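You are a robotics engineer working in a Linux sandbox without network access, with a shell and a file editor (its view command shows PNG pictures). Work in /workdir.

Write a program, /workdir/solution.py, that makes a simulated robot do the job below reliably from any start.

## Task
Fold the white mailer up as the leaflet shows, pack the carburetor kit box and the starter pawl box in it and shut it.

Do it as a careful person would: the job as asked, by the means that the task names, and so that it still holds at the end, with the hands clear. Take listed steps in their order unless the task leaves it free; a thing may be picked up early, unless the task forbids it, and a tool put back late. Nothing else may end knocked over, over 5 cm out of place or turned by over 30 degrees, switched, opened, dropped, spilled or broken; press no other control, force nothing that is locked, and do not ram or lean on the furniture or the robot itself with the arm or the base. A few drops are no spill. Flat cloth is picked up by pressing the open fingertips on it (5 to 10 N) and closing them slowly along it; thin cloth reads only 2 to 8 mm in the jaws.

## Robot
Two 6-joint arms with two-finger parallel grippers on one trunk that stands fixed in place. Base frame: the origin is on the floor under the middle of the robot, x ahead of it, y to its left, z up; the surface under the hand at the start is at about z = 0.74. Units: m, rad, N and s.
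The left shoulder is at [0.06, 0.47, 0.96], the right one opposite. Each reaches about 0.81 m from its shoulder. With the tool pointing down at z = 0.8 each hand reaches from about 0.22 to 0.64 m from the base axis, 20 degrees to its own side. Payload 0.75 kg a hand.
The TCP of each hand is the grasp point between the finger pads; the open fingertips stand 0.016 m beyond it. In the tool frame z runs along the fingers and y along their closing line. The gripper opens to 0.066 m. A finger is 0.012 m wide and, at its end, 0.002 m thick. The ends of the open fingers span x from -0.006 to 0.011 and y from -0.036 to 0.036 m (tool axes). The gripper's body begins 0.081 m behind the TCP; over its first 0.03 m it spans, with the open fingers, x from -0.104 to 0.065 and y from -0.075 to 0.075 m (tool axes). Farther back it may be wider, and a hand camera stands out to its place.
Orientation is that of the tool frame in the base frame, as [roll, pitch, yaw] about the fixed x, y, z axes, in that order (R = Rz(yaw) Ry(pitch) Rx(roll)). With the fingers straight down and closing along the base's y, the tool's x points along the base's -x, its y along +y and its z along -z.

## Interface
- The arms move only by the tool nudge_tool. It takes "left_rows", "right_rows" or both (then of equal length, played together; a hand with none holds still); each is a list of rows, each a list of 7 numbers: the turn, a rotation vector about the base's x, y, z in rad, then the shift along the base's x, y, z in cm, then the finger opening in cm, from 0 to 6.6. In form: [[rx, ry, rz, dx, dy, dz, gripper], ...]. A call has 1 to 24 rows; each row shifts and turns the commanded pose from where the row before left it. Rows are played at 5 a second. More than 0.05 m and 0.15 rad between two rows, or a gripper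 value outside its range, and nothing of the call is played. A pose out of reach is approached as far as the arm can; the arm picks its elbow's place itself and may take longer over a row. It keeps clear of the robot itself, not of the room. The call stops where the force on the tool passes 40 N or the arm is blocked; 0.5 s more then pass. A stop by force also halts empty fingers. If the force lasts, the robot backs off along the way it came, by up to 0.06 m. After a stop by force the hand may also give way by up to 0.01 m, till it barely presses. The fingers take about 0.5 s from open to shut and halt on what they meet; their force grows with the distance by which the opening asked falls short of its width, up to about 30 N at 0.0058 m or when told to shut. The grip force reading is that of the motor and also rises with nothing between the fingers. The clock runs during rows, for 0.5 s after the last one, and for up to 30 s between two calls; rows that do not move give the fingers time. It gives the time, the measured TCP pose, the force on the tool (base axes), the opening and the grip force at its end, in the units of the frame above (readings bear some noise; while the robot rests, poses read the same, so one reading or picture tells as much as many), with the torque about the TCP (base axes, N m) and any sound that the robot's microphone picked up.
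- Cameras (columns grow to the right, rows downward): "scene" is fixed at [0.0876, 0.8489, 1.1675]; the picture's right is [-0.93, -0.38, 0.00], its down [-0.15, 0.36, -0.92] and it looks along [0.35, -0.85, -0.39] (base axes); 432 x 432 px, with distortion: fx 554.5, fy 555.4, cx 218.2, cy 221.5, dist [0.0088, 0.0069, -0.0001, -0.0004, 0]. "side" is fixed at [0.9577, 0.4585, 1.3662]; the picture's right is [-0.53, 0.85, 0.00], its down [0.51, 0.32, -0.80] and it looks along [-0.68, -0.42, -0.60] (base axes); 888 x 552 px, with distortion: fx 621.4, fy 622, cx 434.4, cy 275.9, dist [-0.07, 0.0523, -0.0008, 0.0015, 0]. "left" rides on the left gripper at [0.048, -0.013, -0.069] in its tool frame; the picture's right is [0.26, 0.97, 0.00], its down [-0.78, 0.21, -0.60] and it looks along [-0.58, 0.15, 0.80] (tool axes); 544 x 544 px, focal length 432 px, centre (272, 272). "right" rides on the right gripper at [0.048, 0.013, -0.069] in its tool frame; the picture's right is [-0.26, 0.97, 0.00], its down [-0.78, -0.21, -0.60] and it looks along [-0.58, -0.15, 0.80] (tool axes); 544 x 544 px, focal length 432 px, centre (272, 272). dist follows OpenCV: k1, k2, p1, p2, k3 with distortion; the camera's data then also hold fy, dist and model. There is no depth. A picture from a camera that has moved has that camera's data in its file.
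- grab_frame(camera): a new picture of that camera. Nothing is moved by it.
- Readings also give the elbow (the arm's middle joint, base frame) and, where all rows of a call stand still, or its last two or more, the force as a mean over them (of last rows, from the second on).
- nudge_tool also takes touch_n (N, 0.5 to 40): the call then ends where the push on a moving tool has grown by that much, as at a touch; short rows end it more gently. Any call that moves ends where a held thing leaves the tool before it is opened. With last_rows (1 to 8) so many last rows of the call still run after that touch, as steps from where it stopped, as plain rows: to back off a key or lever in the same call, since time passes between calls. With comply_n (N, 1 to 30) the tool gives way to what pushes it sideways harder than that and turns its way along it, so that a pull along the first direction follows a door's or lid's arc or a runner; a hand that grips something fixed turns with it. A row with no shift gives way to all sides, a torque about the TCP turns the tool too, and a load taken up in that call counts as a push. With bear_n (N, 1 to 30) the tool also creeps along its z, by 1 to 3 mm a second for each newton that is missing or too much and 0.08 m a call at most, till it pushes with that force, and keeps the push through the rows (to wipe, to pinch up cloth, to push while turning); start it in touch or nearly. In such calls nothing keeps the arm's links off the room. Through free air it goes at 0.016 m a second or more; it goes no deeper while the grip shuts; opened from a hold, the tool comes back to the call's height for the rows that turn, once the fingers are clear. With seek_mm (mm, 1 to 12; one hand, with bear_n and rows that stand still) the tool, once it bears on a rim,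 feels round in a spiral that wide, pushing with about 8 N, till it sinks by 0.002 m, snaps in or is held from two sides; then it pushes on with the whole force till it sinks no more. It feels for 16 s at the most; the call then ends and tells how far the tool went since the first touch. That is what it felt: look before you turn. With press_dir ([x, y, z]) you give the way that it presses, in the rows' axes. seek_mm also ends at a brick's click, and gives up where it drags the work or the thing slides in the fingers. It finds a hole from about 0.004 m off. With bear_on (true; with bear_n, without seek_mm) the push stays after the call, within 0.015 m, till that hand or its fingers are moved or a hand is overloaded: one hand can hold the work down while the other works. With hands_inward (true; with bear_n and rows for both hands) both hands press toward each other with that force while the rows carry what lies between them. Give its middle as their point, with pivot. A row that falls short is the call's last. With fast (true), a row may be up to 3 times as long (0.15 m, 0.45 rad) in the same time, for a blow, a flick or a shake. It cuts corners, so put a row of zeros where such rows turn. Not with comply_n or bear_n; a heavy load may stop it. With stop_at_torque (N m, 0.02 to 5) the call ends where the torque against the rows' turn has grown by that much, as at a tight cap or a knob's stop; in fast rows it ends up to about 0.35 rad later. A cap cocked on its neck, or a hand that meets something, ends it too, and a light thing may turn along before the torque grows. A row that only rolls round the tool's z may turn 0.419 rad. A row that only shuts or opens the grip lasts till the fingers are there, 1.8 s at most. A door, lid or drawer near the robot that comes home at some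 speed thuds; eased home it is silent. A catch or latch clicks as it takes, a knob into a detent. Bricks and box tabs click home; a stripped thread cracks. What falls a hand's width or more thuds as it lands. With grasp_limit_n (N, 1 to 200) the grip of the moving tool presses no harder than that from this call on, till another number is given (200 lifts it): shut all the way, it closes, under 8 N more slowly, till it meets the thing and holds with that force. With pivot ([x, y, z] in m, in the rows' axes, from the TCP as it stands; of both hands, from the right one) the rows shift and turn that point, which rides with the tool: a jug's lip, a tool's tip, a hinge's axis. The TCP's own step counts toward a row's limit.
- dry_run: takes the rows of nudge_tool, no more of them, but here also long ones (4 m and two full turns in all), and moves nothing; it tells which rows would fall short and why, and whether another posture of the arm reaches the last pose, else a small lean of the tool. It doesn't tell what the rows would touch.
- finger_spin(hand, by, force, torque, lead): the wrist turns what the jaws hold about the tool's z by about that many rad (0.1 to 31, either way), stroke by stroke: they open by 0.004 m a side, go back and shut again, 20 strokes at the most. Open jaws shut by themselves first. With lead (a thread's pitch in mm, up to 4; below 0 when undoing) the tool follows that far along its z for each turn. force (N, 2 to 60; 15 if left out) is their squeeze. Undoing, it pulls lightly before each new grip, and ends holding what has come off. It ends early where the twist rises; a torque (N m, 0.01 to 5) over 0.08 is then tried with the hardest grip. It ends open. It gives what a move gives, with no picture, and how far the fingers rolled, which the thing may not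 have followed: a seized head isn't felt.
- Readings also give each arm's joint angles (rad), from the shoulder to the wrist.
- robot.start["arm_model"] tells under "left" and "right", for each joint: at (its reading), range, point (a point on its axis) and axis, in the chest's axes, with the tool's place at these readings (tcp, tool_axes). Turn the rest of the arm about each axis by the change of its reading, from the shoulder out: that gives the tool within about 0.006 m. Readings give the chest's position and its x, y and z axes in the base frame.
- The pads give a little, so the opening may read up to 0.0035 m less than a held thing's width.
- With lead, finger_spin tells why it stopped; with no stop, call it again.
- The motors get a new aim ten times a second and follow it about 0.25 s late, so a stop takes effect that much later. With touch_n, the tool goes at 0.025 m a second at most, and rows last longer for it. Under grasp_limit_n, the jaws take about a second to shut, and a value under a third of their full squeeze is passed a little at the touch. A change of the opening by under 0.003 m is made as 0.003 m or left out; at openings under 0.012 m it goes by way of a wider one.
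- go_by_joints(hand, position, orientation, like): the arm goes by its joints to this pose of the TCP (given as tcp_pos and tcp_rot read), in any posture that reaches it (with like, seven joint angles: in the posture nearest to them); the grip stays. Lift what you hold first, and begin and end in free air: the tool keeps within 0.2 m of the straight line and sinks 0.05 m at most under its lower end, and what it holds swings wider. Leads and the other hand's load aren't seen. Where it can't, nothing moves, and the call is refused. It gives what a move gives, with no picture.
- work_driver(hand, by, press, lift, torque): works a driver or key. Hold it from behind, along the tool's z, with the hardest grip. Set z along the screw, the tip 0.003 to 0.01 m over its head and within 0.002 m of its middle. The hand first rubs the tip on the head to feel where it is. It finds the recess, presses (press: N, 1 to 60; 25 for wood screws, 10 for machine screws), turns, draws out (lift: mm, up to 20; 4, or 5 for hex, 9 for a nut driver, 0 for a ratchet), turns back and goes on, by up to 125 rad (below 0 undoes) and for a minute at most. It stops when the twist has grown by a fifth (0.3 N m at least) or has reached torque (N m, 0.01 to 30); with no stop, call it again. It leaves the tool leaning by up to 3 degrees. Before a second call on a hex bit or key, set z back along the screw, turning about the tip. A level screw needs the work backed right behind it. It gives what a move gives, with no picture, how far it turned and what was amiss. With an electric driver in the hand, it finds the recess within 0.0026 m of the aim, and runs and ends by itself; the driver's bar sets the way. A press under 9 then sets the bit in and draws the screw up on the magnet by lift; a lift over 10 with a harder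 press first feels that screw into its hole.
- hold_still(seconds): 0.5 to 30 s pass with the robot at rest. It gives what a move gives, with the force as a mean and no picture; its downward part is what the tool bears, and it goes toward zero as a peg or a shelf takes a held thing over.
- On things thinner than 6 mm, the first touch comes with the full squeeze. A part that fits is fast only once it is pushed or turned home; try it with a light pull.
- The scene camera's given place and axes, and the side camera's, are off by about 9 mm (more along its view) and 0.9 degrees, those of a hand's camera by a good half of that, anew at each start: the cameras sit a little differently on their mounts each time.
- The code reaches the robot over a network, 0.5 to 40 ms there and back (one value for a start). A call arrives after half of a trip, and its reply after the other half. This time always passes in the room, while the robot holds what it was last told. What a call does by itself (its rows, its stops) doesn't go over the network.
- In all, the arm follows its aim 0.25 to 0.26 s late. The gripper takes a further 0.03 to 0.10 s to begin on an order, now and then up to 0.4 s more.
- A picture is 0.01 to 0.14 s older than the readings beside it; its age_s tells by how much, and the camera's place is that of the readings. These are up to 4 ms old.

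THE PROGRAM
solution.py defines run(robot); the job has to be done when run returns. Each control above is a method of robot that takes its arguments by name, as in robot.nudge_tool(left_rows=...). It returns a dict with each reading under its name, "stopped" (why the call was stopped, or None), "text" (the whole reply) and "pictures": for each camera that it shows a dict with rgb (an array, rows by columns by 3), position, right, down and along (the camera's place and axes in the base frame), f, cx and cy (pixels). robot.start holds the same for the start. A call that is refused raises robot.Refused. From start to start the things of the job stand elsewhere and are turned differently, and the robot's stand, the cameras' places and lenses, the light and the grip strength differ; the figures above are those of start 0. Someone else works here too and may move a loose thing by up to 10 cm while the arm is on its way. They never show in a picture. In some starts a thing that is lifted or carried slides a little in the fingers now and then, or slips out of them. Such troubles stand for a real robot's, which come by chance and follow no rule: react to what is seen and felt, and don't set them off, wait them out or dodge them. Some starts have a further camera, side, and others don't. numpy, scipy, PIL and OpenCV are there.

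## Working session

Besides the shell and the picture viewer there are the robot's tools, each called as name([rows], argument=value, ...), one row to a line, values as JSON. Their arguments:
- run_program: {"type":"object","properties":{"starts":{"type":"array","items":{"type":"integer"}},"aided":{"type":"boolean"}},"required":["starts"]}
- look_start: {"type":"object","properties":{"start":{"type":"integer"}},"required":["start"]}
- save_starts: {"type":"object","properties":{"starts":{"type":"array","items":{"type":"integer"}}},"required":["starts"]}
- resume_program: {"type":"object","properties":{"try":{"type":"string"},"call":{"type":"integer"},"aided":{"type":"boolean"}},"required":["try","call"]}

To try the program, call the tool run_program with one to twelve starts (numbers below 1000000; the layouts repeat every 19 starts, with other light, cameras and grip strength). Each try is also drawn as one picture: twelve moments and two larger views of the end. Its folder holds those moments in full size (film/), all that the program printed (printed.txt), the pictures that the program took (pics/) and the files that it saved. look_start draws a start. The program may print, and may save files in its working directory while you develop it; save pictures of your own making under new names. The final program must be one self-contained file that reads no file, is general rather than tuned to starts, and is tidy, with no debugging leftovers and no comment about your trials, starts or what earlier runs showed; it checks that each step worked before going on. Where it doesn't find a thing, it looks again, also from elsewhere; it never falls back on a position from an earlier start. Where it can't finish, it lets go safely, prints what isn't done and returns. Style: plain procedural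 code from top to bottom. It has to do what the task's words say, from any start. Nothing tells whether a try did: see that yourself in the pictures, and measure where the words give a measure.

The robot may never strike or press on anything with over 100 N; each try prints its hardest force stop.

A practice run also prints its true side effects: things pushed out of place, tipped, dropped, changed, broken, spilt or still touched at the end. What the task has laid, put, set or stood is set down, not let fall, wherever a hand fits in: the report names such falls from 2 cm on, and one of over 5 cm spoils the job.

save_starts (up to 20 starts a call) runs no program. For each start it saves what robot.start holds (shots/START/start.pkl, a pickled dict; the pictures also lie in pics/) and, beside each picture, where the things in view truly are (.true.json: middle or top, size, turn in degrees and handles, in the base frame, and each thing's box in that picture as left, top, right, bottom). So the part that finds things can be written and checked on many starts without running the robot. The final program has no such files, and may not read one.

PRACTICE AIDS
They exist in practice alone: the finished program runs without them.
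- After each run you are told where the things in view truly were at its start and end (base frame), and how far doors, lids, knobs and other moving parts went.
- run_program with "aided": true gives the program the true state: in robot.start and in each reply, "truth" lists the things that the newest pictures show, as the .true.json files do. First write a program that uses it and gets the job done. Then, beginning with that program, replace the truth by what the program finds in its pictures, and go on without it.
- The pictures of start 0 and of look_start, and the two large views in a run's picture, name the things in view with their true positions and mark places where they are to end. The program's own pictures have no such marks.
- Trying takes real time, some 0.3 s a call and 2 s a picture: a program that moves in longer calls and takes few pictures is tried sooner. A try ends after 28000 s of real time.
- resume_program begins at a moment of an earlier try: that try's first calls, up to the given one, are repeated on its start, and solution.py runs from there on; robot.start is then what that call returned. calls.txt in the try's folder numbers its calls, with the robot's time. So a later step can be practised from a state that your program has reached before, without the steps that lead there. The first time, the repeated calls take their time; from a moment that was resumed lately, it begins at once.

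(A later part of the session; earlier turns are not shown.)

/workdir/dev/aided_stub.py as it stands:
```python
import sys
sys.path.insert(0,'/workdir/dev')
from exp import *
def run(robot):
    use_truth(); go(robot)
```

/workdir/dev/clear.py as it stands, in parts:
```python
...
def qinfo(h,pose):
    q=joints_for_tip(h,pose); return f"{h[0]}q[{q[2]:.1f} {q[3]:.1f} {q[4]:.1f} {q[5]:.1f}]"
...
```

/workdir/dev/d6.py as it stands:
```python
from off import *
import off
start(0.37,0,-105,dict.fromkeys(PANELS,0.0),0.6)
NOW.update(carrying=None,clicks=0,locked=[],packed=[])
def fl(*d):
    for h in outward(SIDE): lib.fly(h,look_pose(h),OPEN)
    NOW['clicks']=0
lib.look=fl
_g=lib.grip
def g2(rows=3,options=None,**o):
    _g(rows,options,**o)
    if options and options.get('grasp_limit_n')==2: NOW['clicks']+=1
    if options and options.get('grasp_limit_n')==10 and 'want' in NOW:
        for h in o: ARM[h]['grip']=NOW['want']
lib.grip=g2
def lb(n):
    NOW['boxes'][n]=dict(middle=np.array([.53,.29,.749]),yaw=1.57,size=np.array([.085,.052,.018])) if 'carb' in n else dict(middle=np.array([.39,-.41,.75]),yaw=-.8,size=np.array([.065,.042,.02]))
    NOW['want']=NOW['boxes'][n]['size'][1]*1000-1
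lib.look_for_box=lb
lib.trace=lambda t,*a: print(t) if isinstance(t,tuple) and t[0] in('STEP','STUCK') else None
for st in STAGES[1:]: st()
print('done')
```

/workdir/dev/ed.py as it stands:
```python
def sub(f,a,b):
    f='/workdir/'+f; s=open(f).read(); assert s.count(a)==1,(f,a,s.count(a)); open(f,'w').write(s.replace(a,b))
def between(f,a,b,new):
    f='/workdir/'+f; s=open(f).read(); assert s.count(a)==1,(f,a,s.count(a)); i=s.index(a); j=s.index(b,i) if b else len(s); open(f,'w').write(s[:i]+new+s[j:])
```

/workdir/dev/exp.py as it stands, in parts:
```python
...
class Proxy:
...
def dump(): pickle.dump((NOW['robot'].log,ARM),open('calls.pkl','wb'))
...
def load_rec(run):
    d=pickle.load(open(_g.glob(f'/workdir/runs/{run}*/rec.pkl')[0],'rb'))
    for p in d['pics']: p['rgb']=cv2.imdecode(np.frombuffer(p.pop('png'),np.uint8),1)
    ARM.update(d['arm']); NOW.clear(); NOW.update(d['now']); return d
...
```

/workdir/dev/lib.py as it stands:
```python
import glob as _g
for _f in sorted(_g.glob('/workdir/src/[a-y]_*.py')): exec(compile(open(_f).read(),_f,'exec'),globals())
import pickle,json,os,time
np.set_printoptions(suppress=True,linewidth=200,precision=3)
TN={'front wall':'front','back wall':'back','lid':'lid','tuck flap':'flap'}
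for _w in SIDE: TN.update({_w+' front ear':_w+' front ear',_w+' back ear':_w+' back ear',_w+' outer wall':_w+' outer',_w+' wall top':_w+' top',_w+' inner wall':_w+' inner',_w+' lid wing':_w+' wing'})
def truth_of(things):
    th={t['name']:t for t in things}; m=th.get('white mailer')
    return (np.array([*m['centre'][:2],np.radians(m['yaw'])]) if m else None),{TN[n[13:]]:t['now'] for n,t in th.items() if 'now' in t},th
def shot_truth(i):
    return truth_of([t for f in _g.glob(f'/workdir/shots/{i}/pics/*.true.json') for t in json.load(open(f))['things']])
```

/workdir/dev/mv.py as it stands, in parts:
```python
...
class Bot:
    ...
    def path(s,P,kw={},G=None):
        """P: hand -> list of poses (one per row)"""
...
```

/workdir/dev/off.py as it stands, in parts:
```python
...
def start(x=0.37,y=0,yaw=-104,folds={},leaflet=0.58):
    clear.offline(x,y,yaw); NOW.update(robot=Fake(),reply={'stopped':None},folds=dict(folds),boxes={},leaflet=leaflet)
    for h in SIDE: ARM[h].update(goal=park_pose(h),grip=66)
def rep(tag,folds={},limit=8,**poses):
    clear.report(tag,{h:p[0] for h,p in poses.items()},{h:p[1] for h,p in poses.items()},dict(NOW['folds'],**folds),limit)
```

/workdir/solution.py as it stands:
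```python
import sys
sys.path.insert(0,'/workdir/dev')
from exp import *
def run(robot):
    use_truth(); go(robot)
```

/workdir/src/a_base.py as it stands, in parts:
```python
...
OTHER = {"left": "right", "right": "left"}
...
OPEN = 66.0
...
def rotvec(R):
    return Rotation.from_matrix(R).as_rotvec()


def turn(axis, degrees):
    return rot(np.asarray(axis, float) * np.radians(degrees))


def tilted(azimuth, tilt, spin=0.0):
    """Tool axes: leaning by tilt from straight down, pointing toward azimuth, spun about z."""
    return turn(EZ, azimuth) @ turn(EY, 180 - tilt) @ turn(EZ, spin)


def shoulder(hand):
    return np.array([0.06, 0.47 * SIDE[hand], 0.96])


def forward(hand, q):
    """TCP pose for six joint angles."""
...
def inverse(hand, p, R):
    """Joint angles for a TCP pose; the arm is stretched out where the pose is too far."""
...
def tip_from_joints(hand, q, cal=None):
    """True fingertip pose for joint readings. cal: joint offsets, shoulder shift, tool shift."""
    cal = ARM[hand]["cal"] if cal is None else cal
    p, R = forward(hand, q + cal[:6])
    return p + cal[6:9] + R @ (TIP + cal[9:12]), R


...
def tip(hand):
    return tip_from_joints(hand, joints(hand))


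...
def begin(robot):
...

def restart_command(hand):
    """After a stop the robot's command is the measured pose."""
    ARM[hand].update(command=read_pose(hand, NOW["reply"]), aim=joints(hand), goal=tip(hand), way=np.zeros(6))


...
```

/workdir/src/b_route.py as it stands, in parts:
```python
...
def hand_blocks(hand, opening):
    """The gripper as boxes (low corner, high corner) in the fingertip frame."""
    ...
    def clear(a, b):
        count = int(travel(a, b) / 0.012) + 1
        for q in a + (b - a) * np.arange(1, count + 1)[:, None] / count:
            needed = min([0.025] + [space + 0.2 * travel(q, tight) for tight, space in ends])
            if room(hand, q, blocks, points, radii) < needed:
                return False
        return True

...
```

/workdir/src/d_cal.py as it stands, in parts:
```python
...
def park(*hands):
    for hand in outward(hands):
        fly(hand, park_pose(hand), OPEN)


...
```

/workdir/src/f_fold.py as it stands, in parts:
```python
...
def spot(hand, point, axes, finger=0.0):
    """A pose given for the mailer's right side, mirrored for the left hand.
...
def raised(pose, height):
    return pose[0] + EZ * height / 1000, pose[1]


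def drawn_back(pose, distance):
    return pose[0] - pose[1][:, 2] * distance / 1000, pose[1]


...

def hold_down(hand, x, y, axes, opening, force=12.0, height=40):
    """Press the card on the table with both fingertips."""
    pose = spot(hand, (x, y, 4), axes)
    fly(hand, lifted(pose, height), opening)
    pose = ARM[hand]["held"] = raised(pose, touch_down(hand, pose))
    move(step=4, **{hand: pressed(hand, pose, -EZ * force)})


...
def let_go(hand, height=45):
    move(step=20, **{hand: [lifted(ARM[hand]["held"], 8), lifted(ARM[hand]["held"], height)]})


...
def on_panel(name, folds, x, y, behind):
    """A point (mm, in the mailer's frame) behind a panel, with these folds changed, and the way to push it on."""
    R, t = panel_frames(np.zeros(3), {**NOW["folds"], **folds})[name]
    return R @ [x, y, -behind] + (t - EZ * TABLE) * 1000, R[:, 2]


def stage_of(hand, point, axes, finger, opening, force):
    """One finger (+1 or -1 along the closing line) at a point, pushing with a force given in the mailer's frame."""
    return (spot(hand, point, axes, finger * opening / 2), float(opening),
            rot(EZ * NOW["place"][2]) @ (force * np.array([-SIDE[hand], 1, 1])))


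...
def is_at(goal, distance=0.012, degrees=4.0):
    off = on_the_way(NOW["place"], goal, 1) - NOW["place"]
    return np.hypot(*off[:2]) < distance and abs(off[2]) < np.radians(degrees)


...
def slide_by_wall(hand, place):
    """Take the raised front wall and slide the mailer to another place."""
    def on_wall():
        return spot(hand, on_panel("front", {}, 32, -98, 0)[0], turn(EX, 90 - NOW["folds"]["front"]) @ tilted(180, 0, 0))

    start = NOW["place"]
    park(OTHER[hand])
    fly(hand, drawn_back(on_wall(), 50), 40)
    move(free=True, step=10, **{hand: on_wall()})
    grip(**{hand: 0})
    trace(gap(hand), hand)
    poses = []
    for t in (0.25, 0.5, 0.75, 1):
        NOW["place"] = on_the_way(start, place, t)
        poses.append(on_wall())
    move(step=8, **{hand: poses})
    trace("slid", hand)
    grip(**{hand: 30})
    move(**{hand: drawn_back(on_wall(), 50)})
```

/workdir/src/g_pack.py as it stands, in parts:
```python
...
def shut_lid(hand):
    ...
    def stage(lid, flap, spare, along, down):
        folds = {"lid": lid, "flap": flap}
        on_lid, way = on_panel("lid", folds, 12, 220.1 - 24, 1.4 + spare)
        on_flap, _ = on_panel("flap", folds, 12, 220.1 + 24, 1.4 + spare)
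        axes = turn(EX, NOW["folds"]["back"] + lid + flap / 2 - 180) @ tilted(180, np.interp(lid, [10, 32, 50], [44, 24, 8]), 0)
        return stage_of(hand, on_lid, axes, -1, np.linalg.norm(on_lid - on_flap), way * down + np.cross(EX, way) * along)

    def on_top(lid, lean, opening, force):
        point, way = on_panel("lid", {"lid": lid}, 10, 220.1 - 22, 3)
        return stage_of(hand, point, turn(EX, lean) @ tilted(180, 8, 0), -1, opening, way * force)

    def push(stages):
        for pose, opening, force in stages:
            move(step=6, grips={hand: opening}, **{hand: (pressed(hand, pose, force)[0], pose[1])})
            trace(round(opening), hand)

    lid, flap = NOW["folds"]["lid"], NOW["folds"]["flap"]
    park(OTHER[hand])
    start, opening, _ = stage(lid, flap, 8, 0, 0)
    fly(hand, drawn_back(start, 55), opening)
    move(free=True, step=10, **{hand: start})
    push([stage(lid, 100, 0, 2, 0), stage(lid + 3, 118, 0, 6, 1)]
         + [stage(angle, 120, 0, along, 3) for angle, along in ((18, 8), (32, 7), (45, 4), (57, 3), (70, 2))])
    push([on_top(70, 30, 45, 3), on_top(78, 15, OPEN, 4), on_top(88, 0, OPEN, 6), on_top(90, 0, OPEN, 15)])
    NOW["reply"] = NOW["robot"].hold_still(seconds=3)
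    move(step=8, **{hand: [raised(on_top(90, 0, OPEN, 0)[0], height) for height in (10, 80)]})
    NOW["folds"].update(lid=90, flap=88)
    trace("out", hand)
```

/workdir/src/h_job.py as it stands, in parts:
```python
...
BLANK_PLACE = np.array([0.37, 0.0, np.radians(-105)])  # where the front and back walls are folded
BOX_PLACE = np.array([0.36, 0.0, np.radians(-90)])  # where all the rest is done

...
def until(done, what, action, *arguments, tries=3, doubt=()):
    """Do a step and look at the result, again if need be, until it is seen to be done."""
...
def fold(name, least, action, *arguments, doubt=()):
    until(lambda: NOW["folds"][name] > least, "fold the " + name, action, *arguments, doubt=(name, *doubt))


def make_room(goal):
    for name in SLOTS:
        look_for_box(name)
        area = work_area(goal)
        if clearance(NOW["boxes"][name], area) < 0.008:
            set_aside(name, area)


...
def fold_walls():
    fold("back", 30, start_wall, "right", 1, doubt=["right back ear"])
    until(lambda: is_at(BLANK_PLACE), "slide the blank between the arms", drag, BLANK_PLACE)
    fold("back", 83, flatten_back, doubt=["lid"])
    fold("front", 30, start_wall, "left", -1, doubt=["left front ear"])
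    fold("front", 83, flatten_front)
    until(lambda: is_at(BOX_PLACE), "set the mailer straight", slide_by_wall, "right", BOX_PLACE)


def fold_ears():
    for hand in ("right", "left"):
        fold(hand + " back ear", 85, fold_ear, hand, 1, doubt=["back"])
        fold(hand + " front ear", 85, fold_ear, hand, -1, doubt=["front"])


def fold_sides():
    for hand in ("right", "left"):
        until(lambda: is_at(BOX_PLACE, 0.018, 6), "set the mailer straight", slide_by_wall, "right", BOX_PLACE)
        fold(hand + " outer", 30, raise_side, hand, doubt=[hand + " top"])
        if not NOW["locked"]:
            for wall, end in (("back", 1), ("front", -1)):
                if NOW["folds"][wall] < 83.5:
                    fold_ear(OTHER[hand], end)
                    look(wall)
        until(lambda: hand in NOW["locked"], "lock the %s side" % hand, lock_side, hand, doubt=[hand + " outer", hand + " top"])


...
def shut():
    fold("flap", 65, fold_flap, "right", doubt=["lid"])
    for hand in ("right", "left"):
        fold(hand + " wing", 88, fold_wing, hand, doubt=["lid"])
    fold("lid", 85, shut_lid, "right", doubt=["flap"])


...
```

```bash
cd /workdir; cat runs/057*/log.txt; cp dev/aided_stub.py solution.py
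```

```text
[0.8, 0.4, 2.4, 1.8, 0.6, -2.6] right hand would fall short: row 18, 19, 20, 21, 22, 23, 24 (row 18: the arm would meet the robot's body; short by 0.003 m and 0.017 rad; no clear posture reaches the last pose from here; it does with the tool turned by [-0.192, 0.105, 0.122] rad about the base axes)
[0.8, 0.4, 2.3, 1.8, 0.6, -2.6] every row is in reach
[0.8, 0.4, 2.4, 1.8, 0.6, -2.0] right hand would fall short: row 20, 21, 22, 23, 24 (row 20: the arm would meet the robot's body; short by 0.012 m and 0.052 rad; no clear posture reaches the last pose from here; it does with the tool turned by [-0.227, 0.087, 0.105] rad about the base axes)
[0.8, 0.4, 2.4, 1.8, 0.3, -2.6] every row is in reach
[0.8, 0.4, 2.6, 1.2, 0.6, -2.0] right hand would fall short: row 14, 15, 16, 17, 18, 19, 20, 21, 22, 23, 24 (row 14: the arm would meet the robot's body; short by 0.008 m and 0.017 rad; no clear posture reaches the last pose from here)
[0.8, 0.4, 2.7, 0.0, 0.6, 0.0] right hand would fall short: row 13, 14, 15, 16, 17, 18, 19, 20, 21, 22, 23, 24 (row 13: the arm would meet the robot's body; short by 0.014 m and 0.035 rad; no clear posture reaches the last pose from here)
```

```bash
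cd /workdir; cat > solution.py <<'E'
import sys,re
sys.path.insert(0,'/workdir/dev')
from exp import *
def run(robot):
    begin(Proxy(robot)); rnd=np.random.default_rng(0); out=[]
    for k in range(260):
        h='right' if k%3 else 'left'
        a=inverse(h,*ARM[h]['command'])
        b=np.array([rnd.uniform(.2,1.3),rnd.uniform(0,.7),rnd.uniform(2.3,2.9),rnd.uniform(-2.3,2.3),rnd.uniform(.3,1.3),rnd.uniform(-2.8,2.8)])
        if forward(h,b)[0][2]<0.76: continue
        rows=[]; c=ARM[h]['command']; qs=[a+(b-a)*t for t in np.linspace(0,1,24)**0.6]
        for q in qs:
            p,R=forward(h,q); rows.append([*map(float,rotvec(R@c[1].T)),*map(float,(p-c[0])*100),6.6]); c=(p,R)
        try: r=robot.dry_run(**{h+'_rows':rows}); out.append((h,qs,r['text']))
        except robot.Refused as e: pass
    pickle.dump(out,open('dry.pkl','wb'))
E
```

```text
(no output)
```

run_program(starts=[1])

```text
start 1: the program ran to its end; ended at 9 s after 192 calls; force stops 0; side effects: none; picture: runs/058_start1/film.png
truly, at the start (base frame, m): white mailer middle [0.363, -0.087, 0.741], turned -108.0 degrees; carburetor kit box middle [0.431, 0.238, 0.749], turned 173.0 degrees; white mailer inside top [0.366, -0.088, 0.743], turned -108.0 degrees; starter pawl box middle [0.581, -0.306, 0.75], turned -151.0 degrees; white mailer left inner wall middle [0.423, 0.101, 0.741], turned to -0.0 degrees (shut 90.0, open 0.0); white mailer right back ear middle [0.41, -0.215, 0.741], turned to 0.0 degrees (shut 90.0, open 0.0); white mailer left wall top middle [0.412, 0.066, 0.741], turned to -0.0 degrees (shut 90.0, open 0.0); white mailer right lid wing middle [0.493, -0.236, 0.741], turned to 0.0 degrees (shut 90.0, open 0.0); white mailer left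 outer wall middle [0.4, 0.03, 0.741], turned to -0.0 degrees (shut 90.0, open 0.0); white mailer right outer wall middle [0.325, -0.204, 0.741], turned to -0.0 degrees (shut 90.0, open 0.0); white mailer right wall top middle [0.314, -0.24, 0.741], turned to -0.0 degrees (shut 90.0, open 0.0); white mailer left front ear middle [0.315, 0.041, 0.741], turned to -0.0 degrees (shut 90.0, open 0.0); white mailer back wall middle [0.445, -0.113, 0.741], turned to -0.0 degrees (shut 90.0, open 0.0); white mailer right inner wall middle [0.302, -0.275, 0.741], turned to -0.0 degrees (shut 90.0, open 0.0); white mailer lid middle [0.525, -0.139, 0.741], turned to -0.0 degrees (shut 90.0, open 0.0); white mailer left back ear middle [0.476, -0.01, 0.741], turned to 0.0 degrees (shut 90.0, open 0.0)
truly, at the end (base frame, m): white mailer middle [0.363, -0.087, 0.741], turned -108.0 degrees; carburetor kit box middle [0.431, 0.238, 0.749], turned 173.0 degrees; white mailer inside top [0.366, -0.088, 0.743], turned -108.0 degrees; starter pawl box middle [0.581, -0.306, 0.75], turned -151.0 degrees; white mailer right inner wall middle [0.302, -0.275, 0.741], turned to -0.0 degrees (shut 90.0, open 0.0); white mailer right wall top middle [0.314, -0.24, 0.741], turned to -0.0 degrees (shut 90.0, open 0.0); white mailer right outer wall middle [0.325, -0.204, 0.741], turned to -0.0 degrees (shut 90.0, open 0.0); white mailer right back ear middle [0.41, -0.215, 0.741], turned to 0.0 degrees (shut 90.0, open 0.0); white mailer right front ear middle [0.249, -0.164, 0.741], turned to -0.0 degrees (shut 90.0, open 0.0); white mailer right lid wing middle [0.493, -0.236, 0.741], turned to 0.0 degrees (shut 90.0, open 0.0); white mailer back wall middle [0.445, -0.113, 0.741],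 turned to -0.0 degrees (shut 90.0, open 0.0); white mailer left inner wall middle [0.423, 0.101, 0.741], turned to -0.0 degrees (shut 90.0, open 0.0); white mailer lid middle [0.525, -0.139, 0.741], turned to -0.0 degrees (shut 90.0, open 0.0); white mailer front wall middle [0.281, -0.061, 0.741], turned to 0.0 degrees (shut 90.0, open 0.0); white mailer left wall top middle [0.412, 0.066, 0.741], turned to -0.0 degrees (shut 90.0, open 0.0); white mailer left front ear middle [0.315, 0.041, 0.741], turned to -0.0 degrees (shut 90.0, open 0.0)
truly, parts that move: white mailer left inner wall turns from 90 (shut) to 0 (open) degrees: -0 at the start, -0 to -0 on the way, -0 at the end; white mailer right back ear turns from 90 (shut) to 0 (open) degrees: 0 at the start, 0 to 0 on the way, 0 at the end; white mailer left wall top turns from 90 (shut) to 0 (open) degrees: -0 at the start, -0 to -0 on the way, -0 at the end; white mailer right lid wing turns from 90 (shut) to 0 (open) degrees: 0 at the start, 0 to 0 on the way, 0 at the end; white mailer left outer wall turns from 90 (shut) to 0 (open) degrees: -0 at the start, -0 to -0 on the way, -0 at the end; white mailer right outer wall turns from 90 (shut) to 0 (open) degrees: -0 at the start, -0 to -0 on the way, -0 at the end; white mailer right wall top turns from 90 (shut) to 0 (open) degrees: -0 at the start, -0 to -0 on the way, -0 at the end; white mailer left front ear turns from 90 (shut) to 0 (open) degrees: -0 at the start, -0 to -0 on the way, -0 at the end
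```

```bash
cd /workdir; cp dev/aided_stub.py solution.py; cat > /tmp/a.py <<'E'
import sys,re,glob; sys.path.insert(0,'/workdir/dev')
from lib import *
D=pickle.load(open(glob.glob('/workdir/runs/058*/dry.pkl')[0],'rb')); print(len(D))
B=[]
for h,qs,t in D:
    m=re.search(r'\(row (\d+): ([^;]*);',t)
    if m and 'body' in m[2]:
        k=int(m[1])-1; q=(qs[k]+qs[k-1])/2; p,R=forward(h,q); w=p-R[:,2]*HAND; s=shoulder(h)
        B.append([*q,np.hypot(*(w-s)[:2]),w[2],w[0],np.hypot(*(p-s)[:2]),p[2],p[0]])
    elif m: print(m[2])
B=np.array(B); print(len(B)); print(B[np.argsort(B[:,2])][::max(len(B)//26,1)])
E
python /tmp/a.py | sort | uniq -c | sort -k3,3n | cut -c8- | head -50
```

```text
 120
 190
  [ 0.282  0.443  2.585 -1.257  1.19  -0.97   0.217  0.907  0.268  0.244  0.827  0.271]
  [ 0.347  0.175  2.521 -0.427  1.079 -1.13   0.241  0.974  0.286  0.155  0.82   0.213]
  [ 0.35   0.357  2.38   0.641  1.292  0.834  0.279  0.944  0.322  0.196  0.833  0.171]
  [ 0.354  0.051  2.559  0.286  0.864  0.578  0.227  0.998  0.273  0.173  0.812  0.202]
  [ 0.394  0.153  2.531  0.586  1.289  0.266  0.237  0.978  0.279  0.159  0.858  0.129]
  [ 0.473  0.277  2.447 -0.191  1.062 -1.874  0.261  0.958  0.293  0.148  0.8    0.203]
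  [ 0.506  0.211  2.54  -0.714  1.296 -1.597  0.236  0.963  0.266  0.175  0.858  0.228]
  [ 0.515  0.188  2.355  0.371  1.165  0.137  0.284  0.996  0.307  0.199  0.834  0.19 ]
  [ 0.524  0.126  2.629 -0.98   1.175 -1.158  0.21   0.972  0.242  0.21   0.862  0.261]
  [ 0.525  0.217  2.653 -0.763  0.874  0.772  0.204  0.951  0.236  0.169  0.798  0.227]
  [ 0.566 -0.019  2.758 -1.051  0.66  -0.605  0.172  0.985  0.205  0.207  0.816  0.267]]
  [ 0.57   0.212  2.459 -0.334  1.081 -0.484  0.258  0.973  0.277  0.163  0.814  0.219]
  [ 0.595  0.081  2.403 -0.072  1.22   0.09   0.267  1.017  0.281  0.162  0.848  0.201]
  [ 0.664  0.077  2.368  0.043  1.049 -0.532  0.275  1.024  0.277  0.207  0.837  0.218]
  [ 0.677  0.231  2.475 -0.374  0.999  1.902  0.254  0.966  0.258  0.169  0.802  0.221]
  [ 0.695  0.028  2.438 -0.153  1.224 -1.246  0.256  1.024  0.257  0.156  0.855  0.196]
  [ 0.707  0.263  2.385  1.27   0.819  1.649  0.278  0.97   0.271  0.335  0.829  0.201]
  [ 0.721  0.033  2.408  0.219  1.202 -0.793  0.263  1.028  0.258  0.175  0.856  0.161]
  [ 0.743  0.259  2.432 -0.355  1.051  0.23   0.265  0.965  0.256  0.173  0.804  0.22 ]
  [ 0.765  0.096  2.572  0.994  1.205 -1.435  0.225  0.986  0.223  0.229  0.876  0.073]
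  [ 0.808  0.039  2.424  0.928  0.905 -1.311  0.26   1.024  0.24   0.292  0.869  0.152]
  [ 0.834  0.227  2.26   1.142  0.877 -0.424  0.309  1.001  0.267  0.364  0.861  0.182]
  [ 0.846  0.136  2.328  0.634  0.797 -0.741  0.288  1.015  0.251  0.298  0.835  0.186]
  [ 0.852  0.03   2.344  0.305  0.853  0.933  0.277  1.042  0.243  0.269  0.848  0.201]
  [ 0.868  0.179  2.484  1.119  1.191 -1.141  0.251  0.978  0.222  0.27   0.875  0.07 ]
  [ 0.892  0.111  2.495  1.065  1.053  1.512  0.246  0.994  0.214  0.271  0.866  0.083]
 [[ 0.912  0.342  2.208  1.045  1.288  1.618  0.324  0.973  0.259  0.322  0.873  0.097]
  [ 0.986  0.273  2.612 -1.6    1.044 -1.146  0.215  0.943  0.178  0.3    0.847  0.339]
  [ 1.017  0.134  2.309  0.424  0.527 -2.263  0.293  1.02   0.214  0.336  0.828  0.2  ]
  [ 1.111  0.043  2.701 -1.72   0.774 -0.326  0.189  0.981  0.144  0.297  0.857  0.301]
```

```bash
cd /workdir; cat > /tmp/a.py <<'E'
import sys,re,glob; sys.path.insert(0,'/workdir/dev')
from lib import *
D=pickle.load(open(glob.glob('/workdir/runs/058*/dry.pkl')[0],'rb'))
S=[]
for h,qs,t in D:
    m=re.search(r'\(row (\d+): ([^;]*);',t); k=int(m[1])-1 if m else 24
    for i in range(max(k-6,0),min(k+1,24)): S.append((h,qs[i],i==k))
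def dist(p): 
    d=np.array([p[0]-0.17,p[2]-0.825]); return np.linalg.norm(np.maximum(d,0))+min(d.max(),0)
for h in SIDE: ARM[h]=dict(cal=np.zeros(15))
def feats(h,q):
    p,R=forward(h,q); pose=tip_from_joints(h,q); b=hand_blocks(h,66)
    picks = np.array(np.meshgrid([0, 1], [0, 1], [0, 1])).reshape(3, -1).T
    c=(pose[0] + b[:, picks, [0, 1, 2]].reshape(-1, 3) @ R.T)
    d=np.maximum(c[:,0]-0.17,c[:,2]-0.825).reshape(-1,8).min(1)
    return [d[0],d[1],d[2],d[3],d[4:].min(),d.min()]
F=np.array([feats(h,q) for h,q,_ in S])*1000; y=np.array([s[2] for s in S])
print(np.percentile(F[y][:,5],[0,5,25,50,75,90,95,100])); print(np.percentile(F[~y][:,5],[0,1,5,25,50]))
print(F[y][np.argsort(-F[y][:,5])[:12]].round())
for q in([0.77,0.364,2.43,1.782,.585,-2.607],[0.77,0.364,2.3,1.782,.585,-2.607]): print(np.round(np.array(feats('right',np.array(q)))*1000),forward('right',np.array(q))[0])
E
python /tmp/a.py
```

```text
[-8.633 -5.531 -0.451  2.979  6.643 12.138 17.612 34.369]
[-3.175  2.817  7.555 18.497 31.828]
[[ 89.  38. 105.  71.  34.  34.]
 [ 74.  90.  31.  50.  49.  31.]
 [ 91.  92.  61.  83.  29.  29.]
 [ 71.  77.  55.  61.  26.  26.]
 [ 38.  90.  19.  48.  51.  19.]
 [112. 101.  18.  75.  55.  18.]
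 [ 57.  93.  57.  59.  18.  18.]
 [ 97. 101.  71. 108.  16.  16.]
 [ 75.  99.  61.  83.  15.  15.]
 [ 83.  91.  14.  63.  36.  14.]
 [ 92.  82.  13.  68.  21.  13.]
 [ 34.  83.  12.  25.  65.  12.]]
[-1. 46. 58. 36.  5. -1.] [ 0.232 -0.153  0.788]
[31. 81. 78. 71. 37. 31.] [ 0.271 -0.116  0.815]
```

```bash
cd /workdir/dev; cat > d9.py <<'E'
from off import *
F={n:0. for n in PANELS}; F.update({'back':91,'front':90,'lid':2,'flap':80}); F.update({h+' '+w:a for h in SIDE for w,a in(('front ear',90),('back ear',90),('outer',90),('top',90),('inner',90),('wing',98))})
def stage(lid, flap, spare, tilt, ex=0):
    folds = {"lid": lid, "flap": flap}
    on_lid, way = on_panel("lid", folds, 12, 220.1 - 24, 1.4 + spare)
    on_flap, _ = on_panel("flap", folds, 12, 220.1 + 24, 1.4 + spare)
    axes = turn(EX, NOW["folds"]["back"] + lid + flap / 2 - 180+ex) @ tilted(180, tilt, 0)
    return stage_of('right', on_lid, axes, -1, np.linalg.norm(on_lid - on_flap), way*0)
for pl in((0.36,0,-90),(0.372,0.012,-85),(0.35,-0.03,-90),(0.34,-0.05,-90)):
  start(*pl,F,0.6)
  for tilt in(44,52):
    p=stage(2,80,8,tilt)[0]; print(pl,tilt,clear.qinfo('right',p),clear.qinfo('right',drawn_back(p,30)),clear.qinfo('right',raised(p,30)),clear.qinfo('right',drawn_back(p,55)))
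for pl in((0.36,0,-90),(0.35,-0.03,-90),(0.34,-0.05,-90)):
  start(*pl,F,0.6)
  hold=spot('left',(83,-12,75),tilted(180,35,0))
  for lid,flap in((2,80),(18,120),(45,120),(70,115)):
    p,o,_=stage(lid,flap,0,np.interp(lid,[10,32,50],[44,24,8])); rep(str(lid),dict(lid=lid,flap=flap),14,right=(p,o),left=(hold,30))
E
python d9.py | cut -c1-220
```

```text
(0.36, 0, -90) 44 rq[1.0 1.1 1.5 -0.9] rq[1.0 1.1 1.5 -0.9] rq[1.0 1.1 1.5 -0.8] rq[1.0 1.0 1.6 -0.9]
(0.36, 0, -90) 52 rq[1.2 1.2 1.3 -1.0] rq[1.2 1.2 1.4 -1.0] rq[1.2 1.2 1.4 -1.0] rq[1.2 1.2 1.4 -1.0]
(0.372, 0.012, -85) 44 rq[0.7 1.0 1.6 -0.8] rq[0.6 1.0 1.7 -0.7] rq[0.6 1.0 1.6 -0.7] rq[0.5 1.0 1.7 -0.7]
(0.372, 0.012, -85) 52 rq[1.0 1.2 1.4 -0.9] rq[0.9 1.1 1.5 -0.9] rq[0.9 1.1 1.5 -0.9] rq[0.9 1.1 1.6 -0.9]
(0.35, -0.03, -90) 44 rq[1.2 1.1 1.4 -1.0] rq[1.2 1.0 1.5 -1.0] rq[1.2 1.1 1.5 -0.9] rq[1.2 1.0 1.6 -1.0]
(0.35, -0.03, -90) 52 rq[1.4 1.2 1.3 -1.1] rq[1.4 1.2 1.4 -1.1] rq[1.4 1.2 1.4 -1.0] rq[1.4 1.2 1.4 -1.1]
(0.34, -0.05, -90) 44 rq[1.3 1.1 1.4 -1.0] rq[1.3 1.0 1.5 -1.0] rq[1.3 1.1 1.5 -1.0] rq[1.3 1.0 1.5 -1.0]
(0.34, -0.05, -90) 52 rq[1.5 1.2 1.3 -1.2] rq[1.5 1.2 1.4 -1.2] rq[1.5 1.2 1.4 -1.1] rq[1.5 1.1 1.4 -1.1]
2 rq[1.1 1.1 1.4 -0.9] lq[1.9 1.0 0.5 -1.6] r.f+/flap=-1 r.f-/lid=-1 l.f-/left top=0 l.f+/left top=0 l.f+/left outer=1 l.f-/left outer=1 l.f-/left inner=3
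18 rq[1.5 0.7 0.9 -1.1] lq[1.9 1.0 0.5 -1.6] r.f+/flap=-1 r.f-/lid=-0 l.f-/left top=0 l.f+/left top=0 l.f+/left outer=1 l.f-/left outer=1 l.f-/left inner=3
45 rq[1.5 -0.2 0.8 -0.4] lq[1.9 1.0 0.5 -1.6] l.block/r.block=-8 r.f-/lid=-0 r.f+/flap=-0 l.f-/left top=0 l.f+/left top=0 l.f+/left outer=1 l.f-/left outer=1
70 rq[1.6 -0.9 0.8 0.3] lq[1.9 1.0 0.5 -1.6] r.f-/lid=-0 r.f+/flap=-0 l.f-/left top=0 l.f+/left top=0 l.f+/left outer=1 l.f-/left outer=1 l.f+/left wing=2
2 rq[1.2 1.1 1.4 -1.0] lq[1.9 0.9 0.5 -1.5] r.f+/flap=-1 r.f-/lid=-1 l.f-/left top=0 l.f+/left top=0 l.f+/left outer=1 l.f-/left outer=1 l.f+/left inner=3
18 rq[1.6 0.8 0.9 -1.2] lq[1.9 0.9 0.5 -1.5] r.f+/flap=-1 r.f-/lid=-0 l.f-/left top=0 l.f+/left top=0 l.f+/left outer=1 l.f-/left outer=1 l.f+/left inner=3
45 rq[1.6 -0.2 0.7 -0.4] lq[1.9 0.9 0.5 -1.5] l.block/r.block=-8 r.f-/lid=-0 r.f+/flap=-0 l.f-/left top=0 l.f+/left top=0 l.f+/left outer=1 l.f-/left outer=1
70 rq[1.8 -1.0 0.7 0.4] lq[1.9 0.9 0.5 -1.5] r.f-/lid=-0 r.f+/flap=-0 l.f-/left top=0 l.f+/left top=0 l.f+/left outer=1 l.f-/left outer=1 l.f+/left wing=2
2 rq[1.4 1.1 1.4 -1.1] lq[1.8 0.9 0.5 -1.4] r.f+/flap=-1 r.f-/lid=-1 l.f-/left top=0 l.f+/left top=0 l.f+/left outer=1 l.f-/left outer=1 l.f+/left inner=3
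18 rq[1.7 0.8 0.9 -1.3] lq[1.8 0.9 0.5 -1.4] r.f+/flap=-1 r.f-/lid=-0 l.f-/left top=0 l.f+/left top=0 l.f+/left outer=1 l.f-/left outer=1 l.f+/left inner=3
45 rq[1.8 -0.2 0.7 -0.4] lq[1.8 0.9 0.5 -1.4] l.block/r.block=-8 r.f-/lid=-0 r.f+/flap=-0 l.f-/left top=0 l.f+/left top=0 l.f+/left outer=1 l.f-/left outer=1
70 rq[1.9 -1.0 0.7 0.4] lq[1.8 0.9 0.5 -1.4] r.f-/lid=-0 r.f+/flap=-0 l.f-/left top=0 l.f+/left top=0 l.f+/left outer=1 l.f-/left outer=1 l.f+/left wing=2
```

```bash
cd /workdir/dev; cat > /tmp/e.py <<'E'
from ed import *
sub('src/f_fold.py','''def hold_down(hand, x, y, axes, opening, force=12.0, height=40):
    """Press the card on the table with both fingertips."""
    pose = spot(hand, (x, y, 4), axes)
''','''def hold_down(hand, x, y, axes, opening, force=12.0, height=40, z=4):
    """Press the card down with both fingertips."""
    pose = spot(hand, (x, y, z), axes)
''')
sub('src/g_pack.py','''    park(OTHER[hand])
    start, opening, _ = stage(lid, flap, 8, 0, 0)
    fly(hand, drawn_back(start, 55), opening)
''','''    hold_down(OTHER[hand], 83, -12, tilted(180, 35, 180), 30, 18, z=75)
    start, opening, _ = stage(lid, flap, 8, 0, 0)
    fly(hand, drawn_back(start, 45), opening)
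''')
sub('src/g_pack.py','[44, 24, 8]','[50, 26, 8]')
sub('src/g_pack.py','''    push([stage(lid, 100, 0, 2, 0), stage(lid + 3, 118, 0, 6, 1)]
         + [stage(angle, 120, 0, along, 3) for angle, along in ((18, 8), (32, 7), (45, 4), (57, 3), (70, 2))])
    push([on_top(70, 30, 45, 3), on_top(78, 15, OPEN, 4), on_top(88, 0, OPEN, 6), on_top(90, 0, OPEN, 15)])
''','''    push([stage(lid, 100, 0, 2, 0), stage(lid + 3, 118, 0, 6, 1)]
         + [stage(max(angle, lid + 3), 120, 0, along, 3) for angle, along in ((18, 8), (32, 7), (45, 6), (57, 5), (70, 3))]
         + [on_top(70, 30, 45, 3)])
    let_go(OTHER[hand])
    push([on_top(78, 15, OPEN, 4), on_top(88, 0, OPEN, 6), on_top(90, 0, OPEN, 15)])
''')
sub('src/a_base.py','''                restart_command(hand)
            return False
''','''                restart_command(hand)
            return not reply["stopped"] and all(np.linalg.norm(tip(hand)[0] - paths[hand][-1][0]) < 0.015 for hand in paths)
''')
sub('src/h_job.py','''BOX_PLACE =''','''EAR_PLACE = np.array([0.385, 0.0, np.radians(-90)])  # where the ears are folded, well off the robot's platform
BOX_PLACE =''')
sub('src/h_job.py','''    until(lambda: is_at(BOX_PLACE), "set the mailer straight", slide_by_wall, "right", BOX_PLACE)


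def fold_ears():
    for hand in ("right", "left"):
''','''

def fold_ears():
    for hand in ("right", "left"):
        straighten(EAR_PLACE)
''')
sub('src/h_job.py','''        until(lambda: is_at(BOX_PLACE, 0.018, 6), "set the mailer straight", slide_by_wall, "right", BOX_PLACE)
''','''        straighten(BOX_PLACE)
''')
sub('src/h_job.py','''def make_room(''','''def straighten(place):
    until(lambda: is_at(place, 0.015, 5), "set the mailer straight", slide_by_wall, "right", place)


def make_room(''')
sub('src/h_job.py','''    fold("lid", 85''','''    straighten(BOX_PLACE)
    fold("lid", 85''')
E
PYTHONPATH=. python /tmp/e.py; sed -i 's/tilted(180,35,0))$/tilted(180,35,180))/; s/\[44,24,8\]/[50,26,8]/' d9.py; python d9.py | cut -c1-200 | sed -n 9,12p; python d6.py 2>&1 | grep -v STEP | cut -c1-160 | tail
```

```text
2 rq[1.2 1.2 1.3 -1.0] lq[1.9 1.0 0.5 1.5] r.f+/flap=-1 r.f-/lid=-1 l.f+/left top=0 l.f-/left top=0 l.f+/left outer=1 l.f-/left outer=1 l.f+/left inner=3
18 rq[1.5 0.9 0.9 -1.3] lq[1.9 1.0 0.5 1.5] r.f+/flap=-1 r.f-/lid=-0 l.f+/left top=0 l.f-/left top=0 l.f+/left outer=1 l.f-/left outer=1 l.f+/left inner=3
45 rq[1.5 -0.2 0.8 -0.4] lq[1.9 1.0 0.5 1.5] r.f-/lid=-0 r.f+/flap=-0 l.f+/left top=0 l.f-/left top=0 l.f+/left outer=1 l.f-/left outer=1 l.f+/left inner=3
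70 rq[1.6 -0.9 0.8 0.3] lq[1.9 1.0 0.5 1.5] r.f-/lid=-0 r.f+/flap=-0 l.f+/left top=0 l.f-/left top=0 l.f+/left outer=1 l.f-/left outer=1 l.f-/left wing=2
   TIGHT right ['start_wall:96'] 2
   TIGHT right ['sweep:187'] 6
   TIGHT right ['sweep:187'] 5
   TIGHT right ['lock_side:318'] 8
   TIGHT left ['sweep:187'] 6
   TIGHT left ['sweep:187'] 5
   TIGHT left ['lock_side:318'] 8
done
```

```bash
cd /workdir/dev; cat > v0.py <<'E'
import os,sys; sys.path.insert(0,'/workdir/dev'); os.chdir('/workdir/pics')
from exp import *
def looks(d):
    out={}
    for p in d['pics']:
        if p['tag'] and p['tag'][0]=='look': out.setdefault(p['tag'][1],[]).append(p)
    return list(out.values())
def tile(rows,h=330):
    rs=[np.hstack([cv2.resize(i,(int(i.shape[1]*h/i.shape[0]),h),interpolation=cv2.INTER_AREA) for i in r]) for r in rows]; w=max(r.shape[1] for r in rs)
    cv2.imwrite('/workdir/pics/m.png',np.vstack([np.pad(r,((0,0),(0,w-r.shape[1]),(0,0))) for r in rs])[...,::-1])
if __name__=='__main__':
    d=load_rec(sys.argv[1]); L=looks(d)
    print([(i,l[0]['tag'][2][:1]) for i,l in enumerate(L)])
    tile([[p['rgb'] for p in L[int(k)]] for k in sys.argv[2:]],400)
E
python v0.py 056_start0 2 10 14 21
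```

```text
[(0, ()), (1, ()), (2, ('back',)), (3, ()), (4, ('back',)), (5, ('front',)), (6, ('front',)), (7, ()), (8, ('right back ear',)), (9, ('right front ear',)), (10, ('left back ear',)), (11, ('left front ear',)), (12, ('right outer',)), (13, ('right outer',)), (14, ('left outer',)), (15, ('left outer',)), (16, ()), (17, ()), (18, ('flap',)), (19, ('right wing',)), (20, ('left wing',)), (21, ('lid',))]
```

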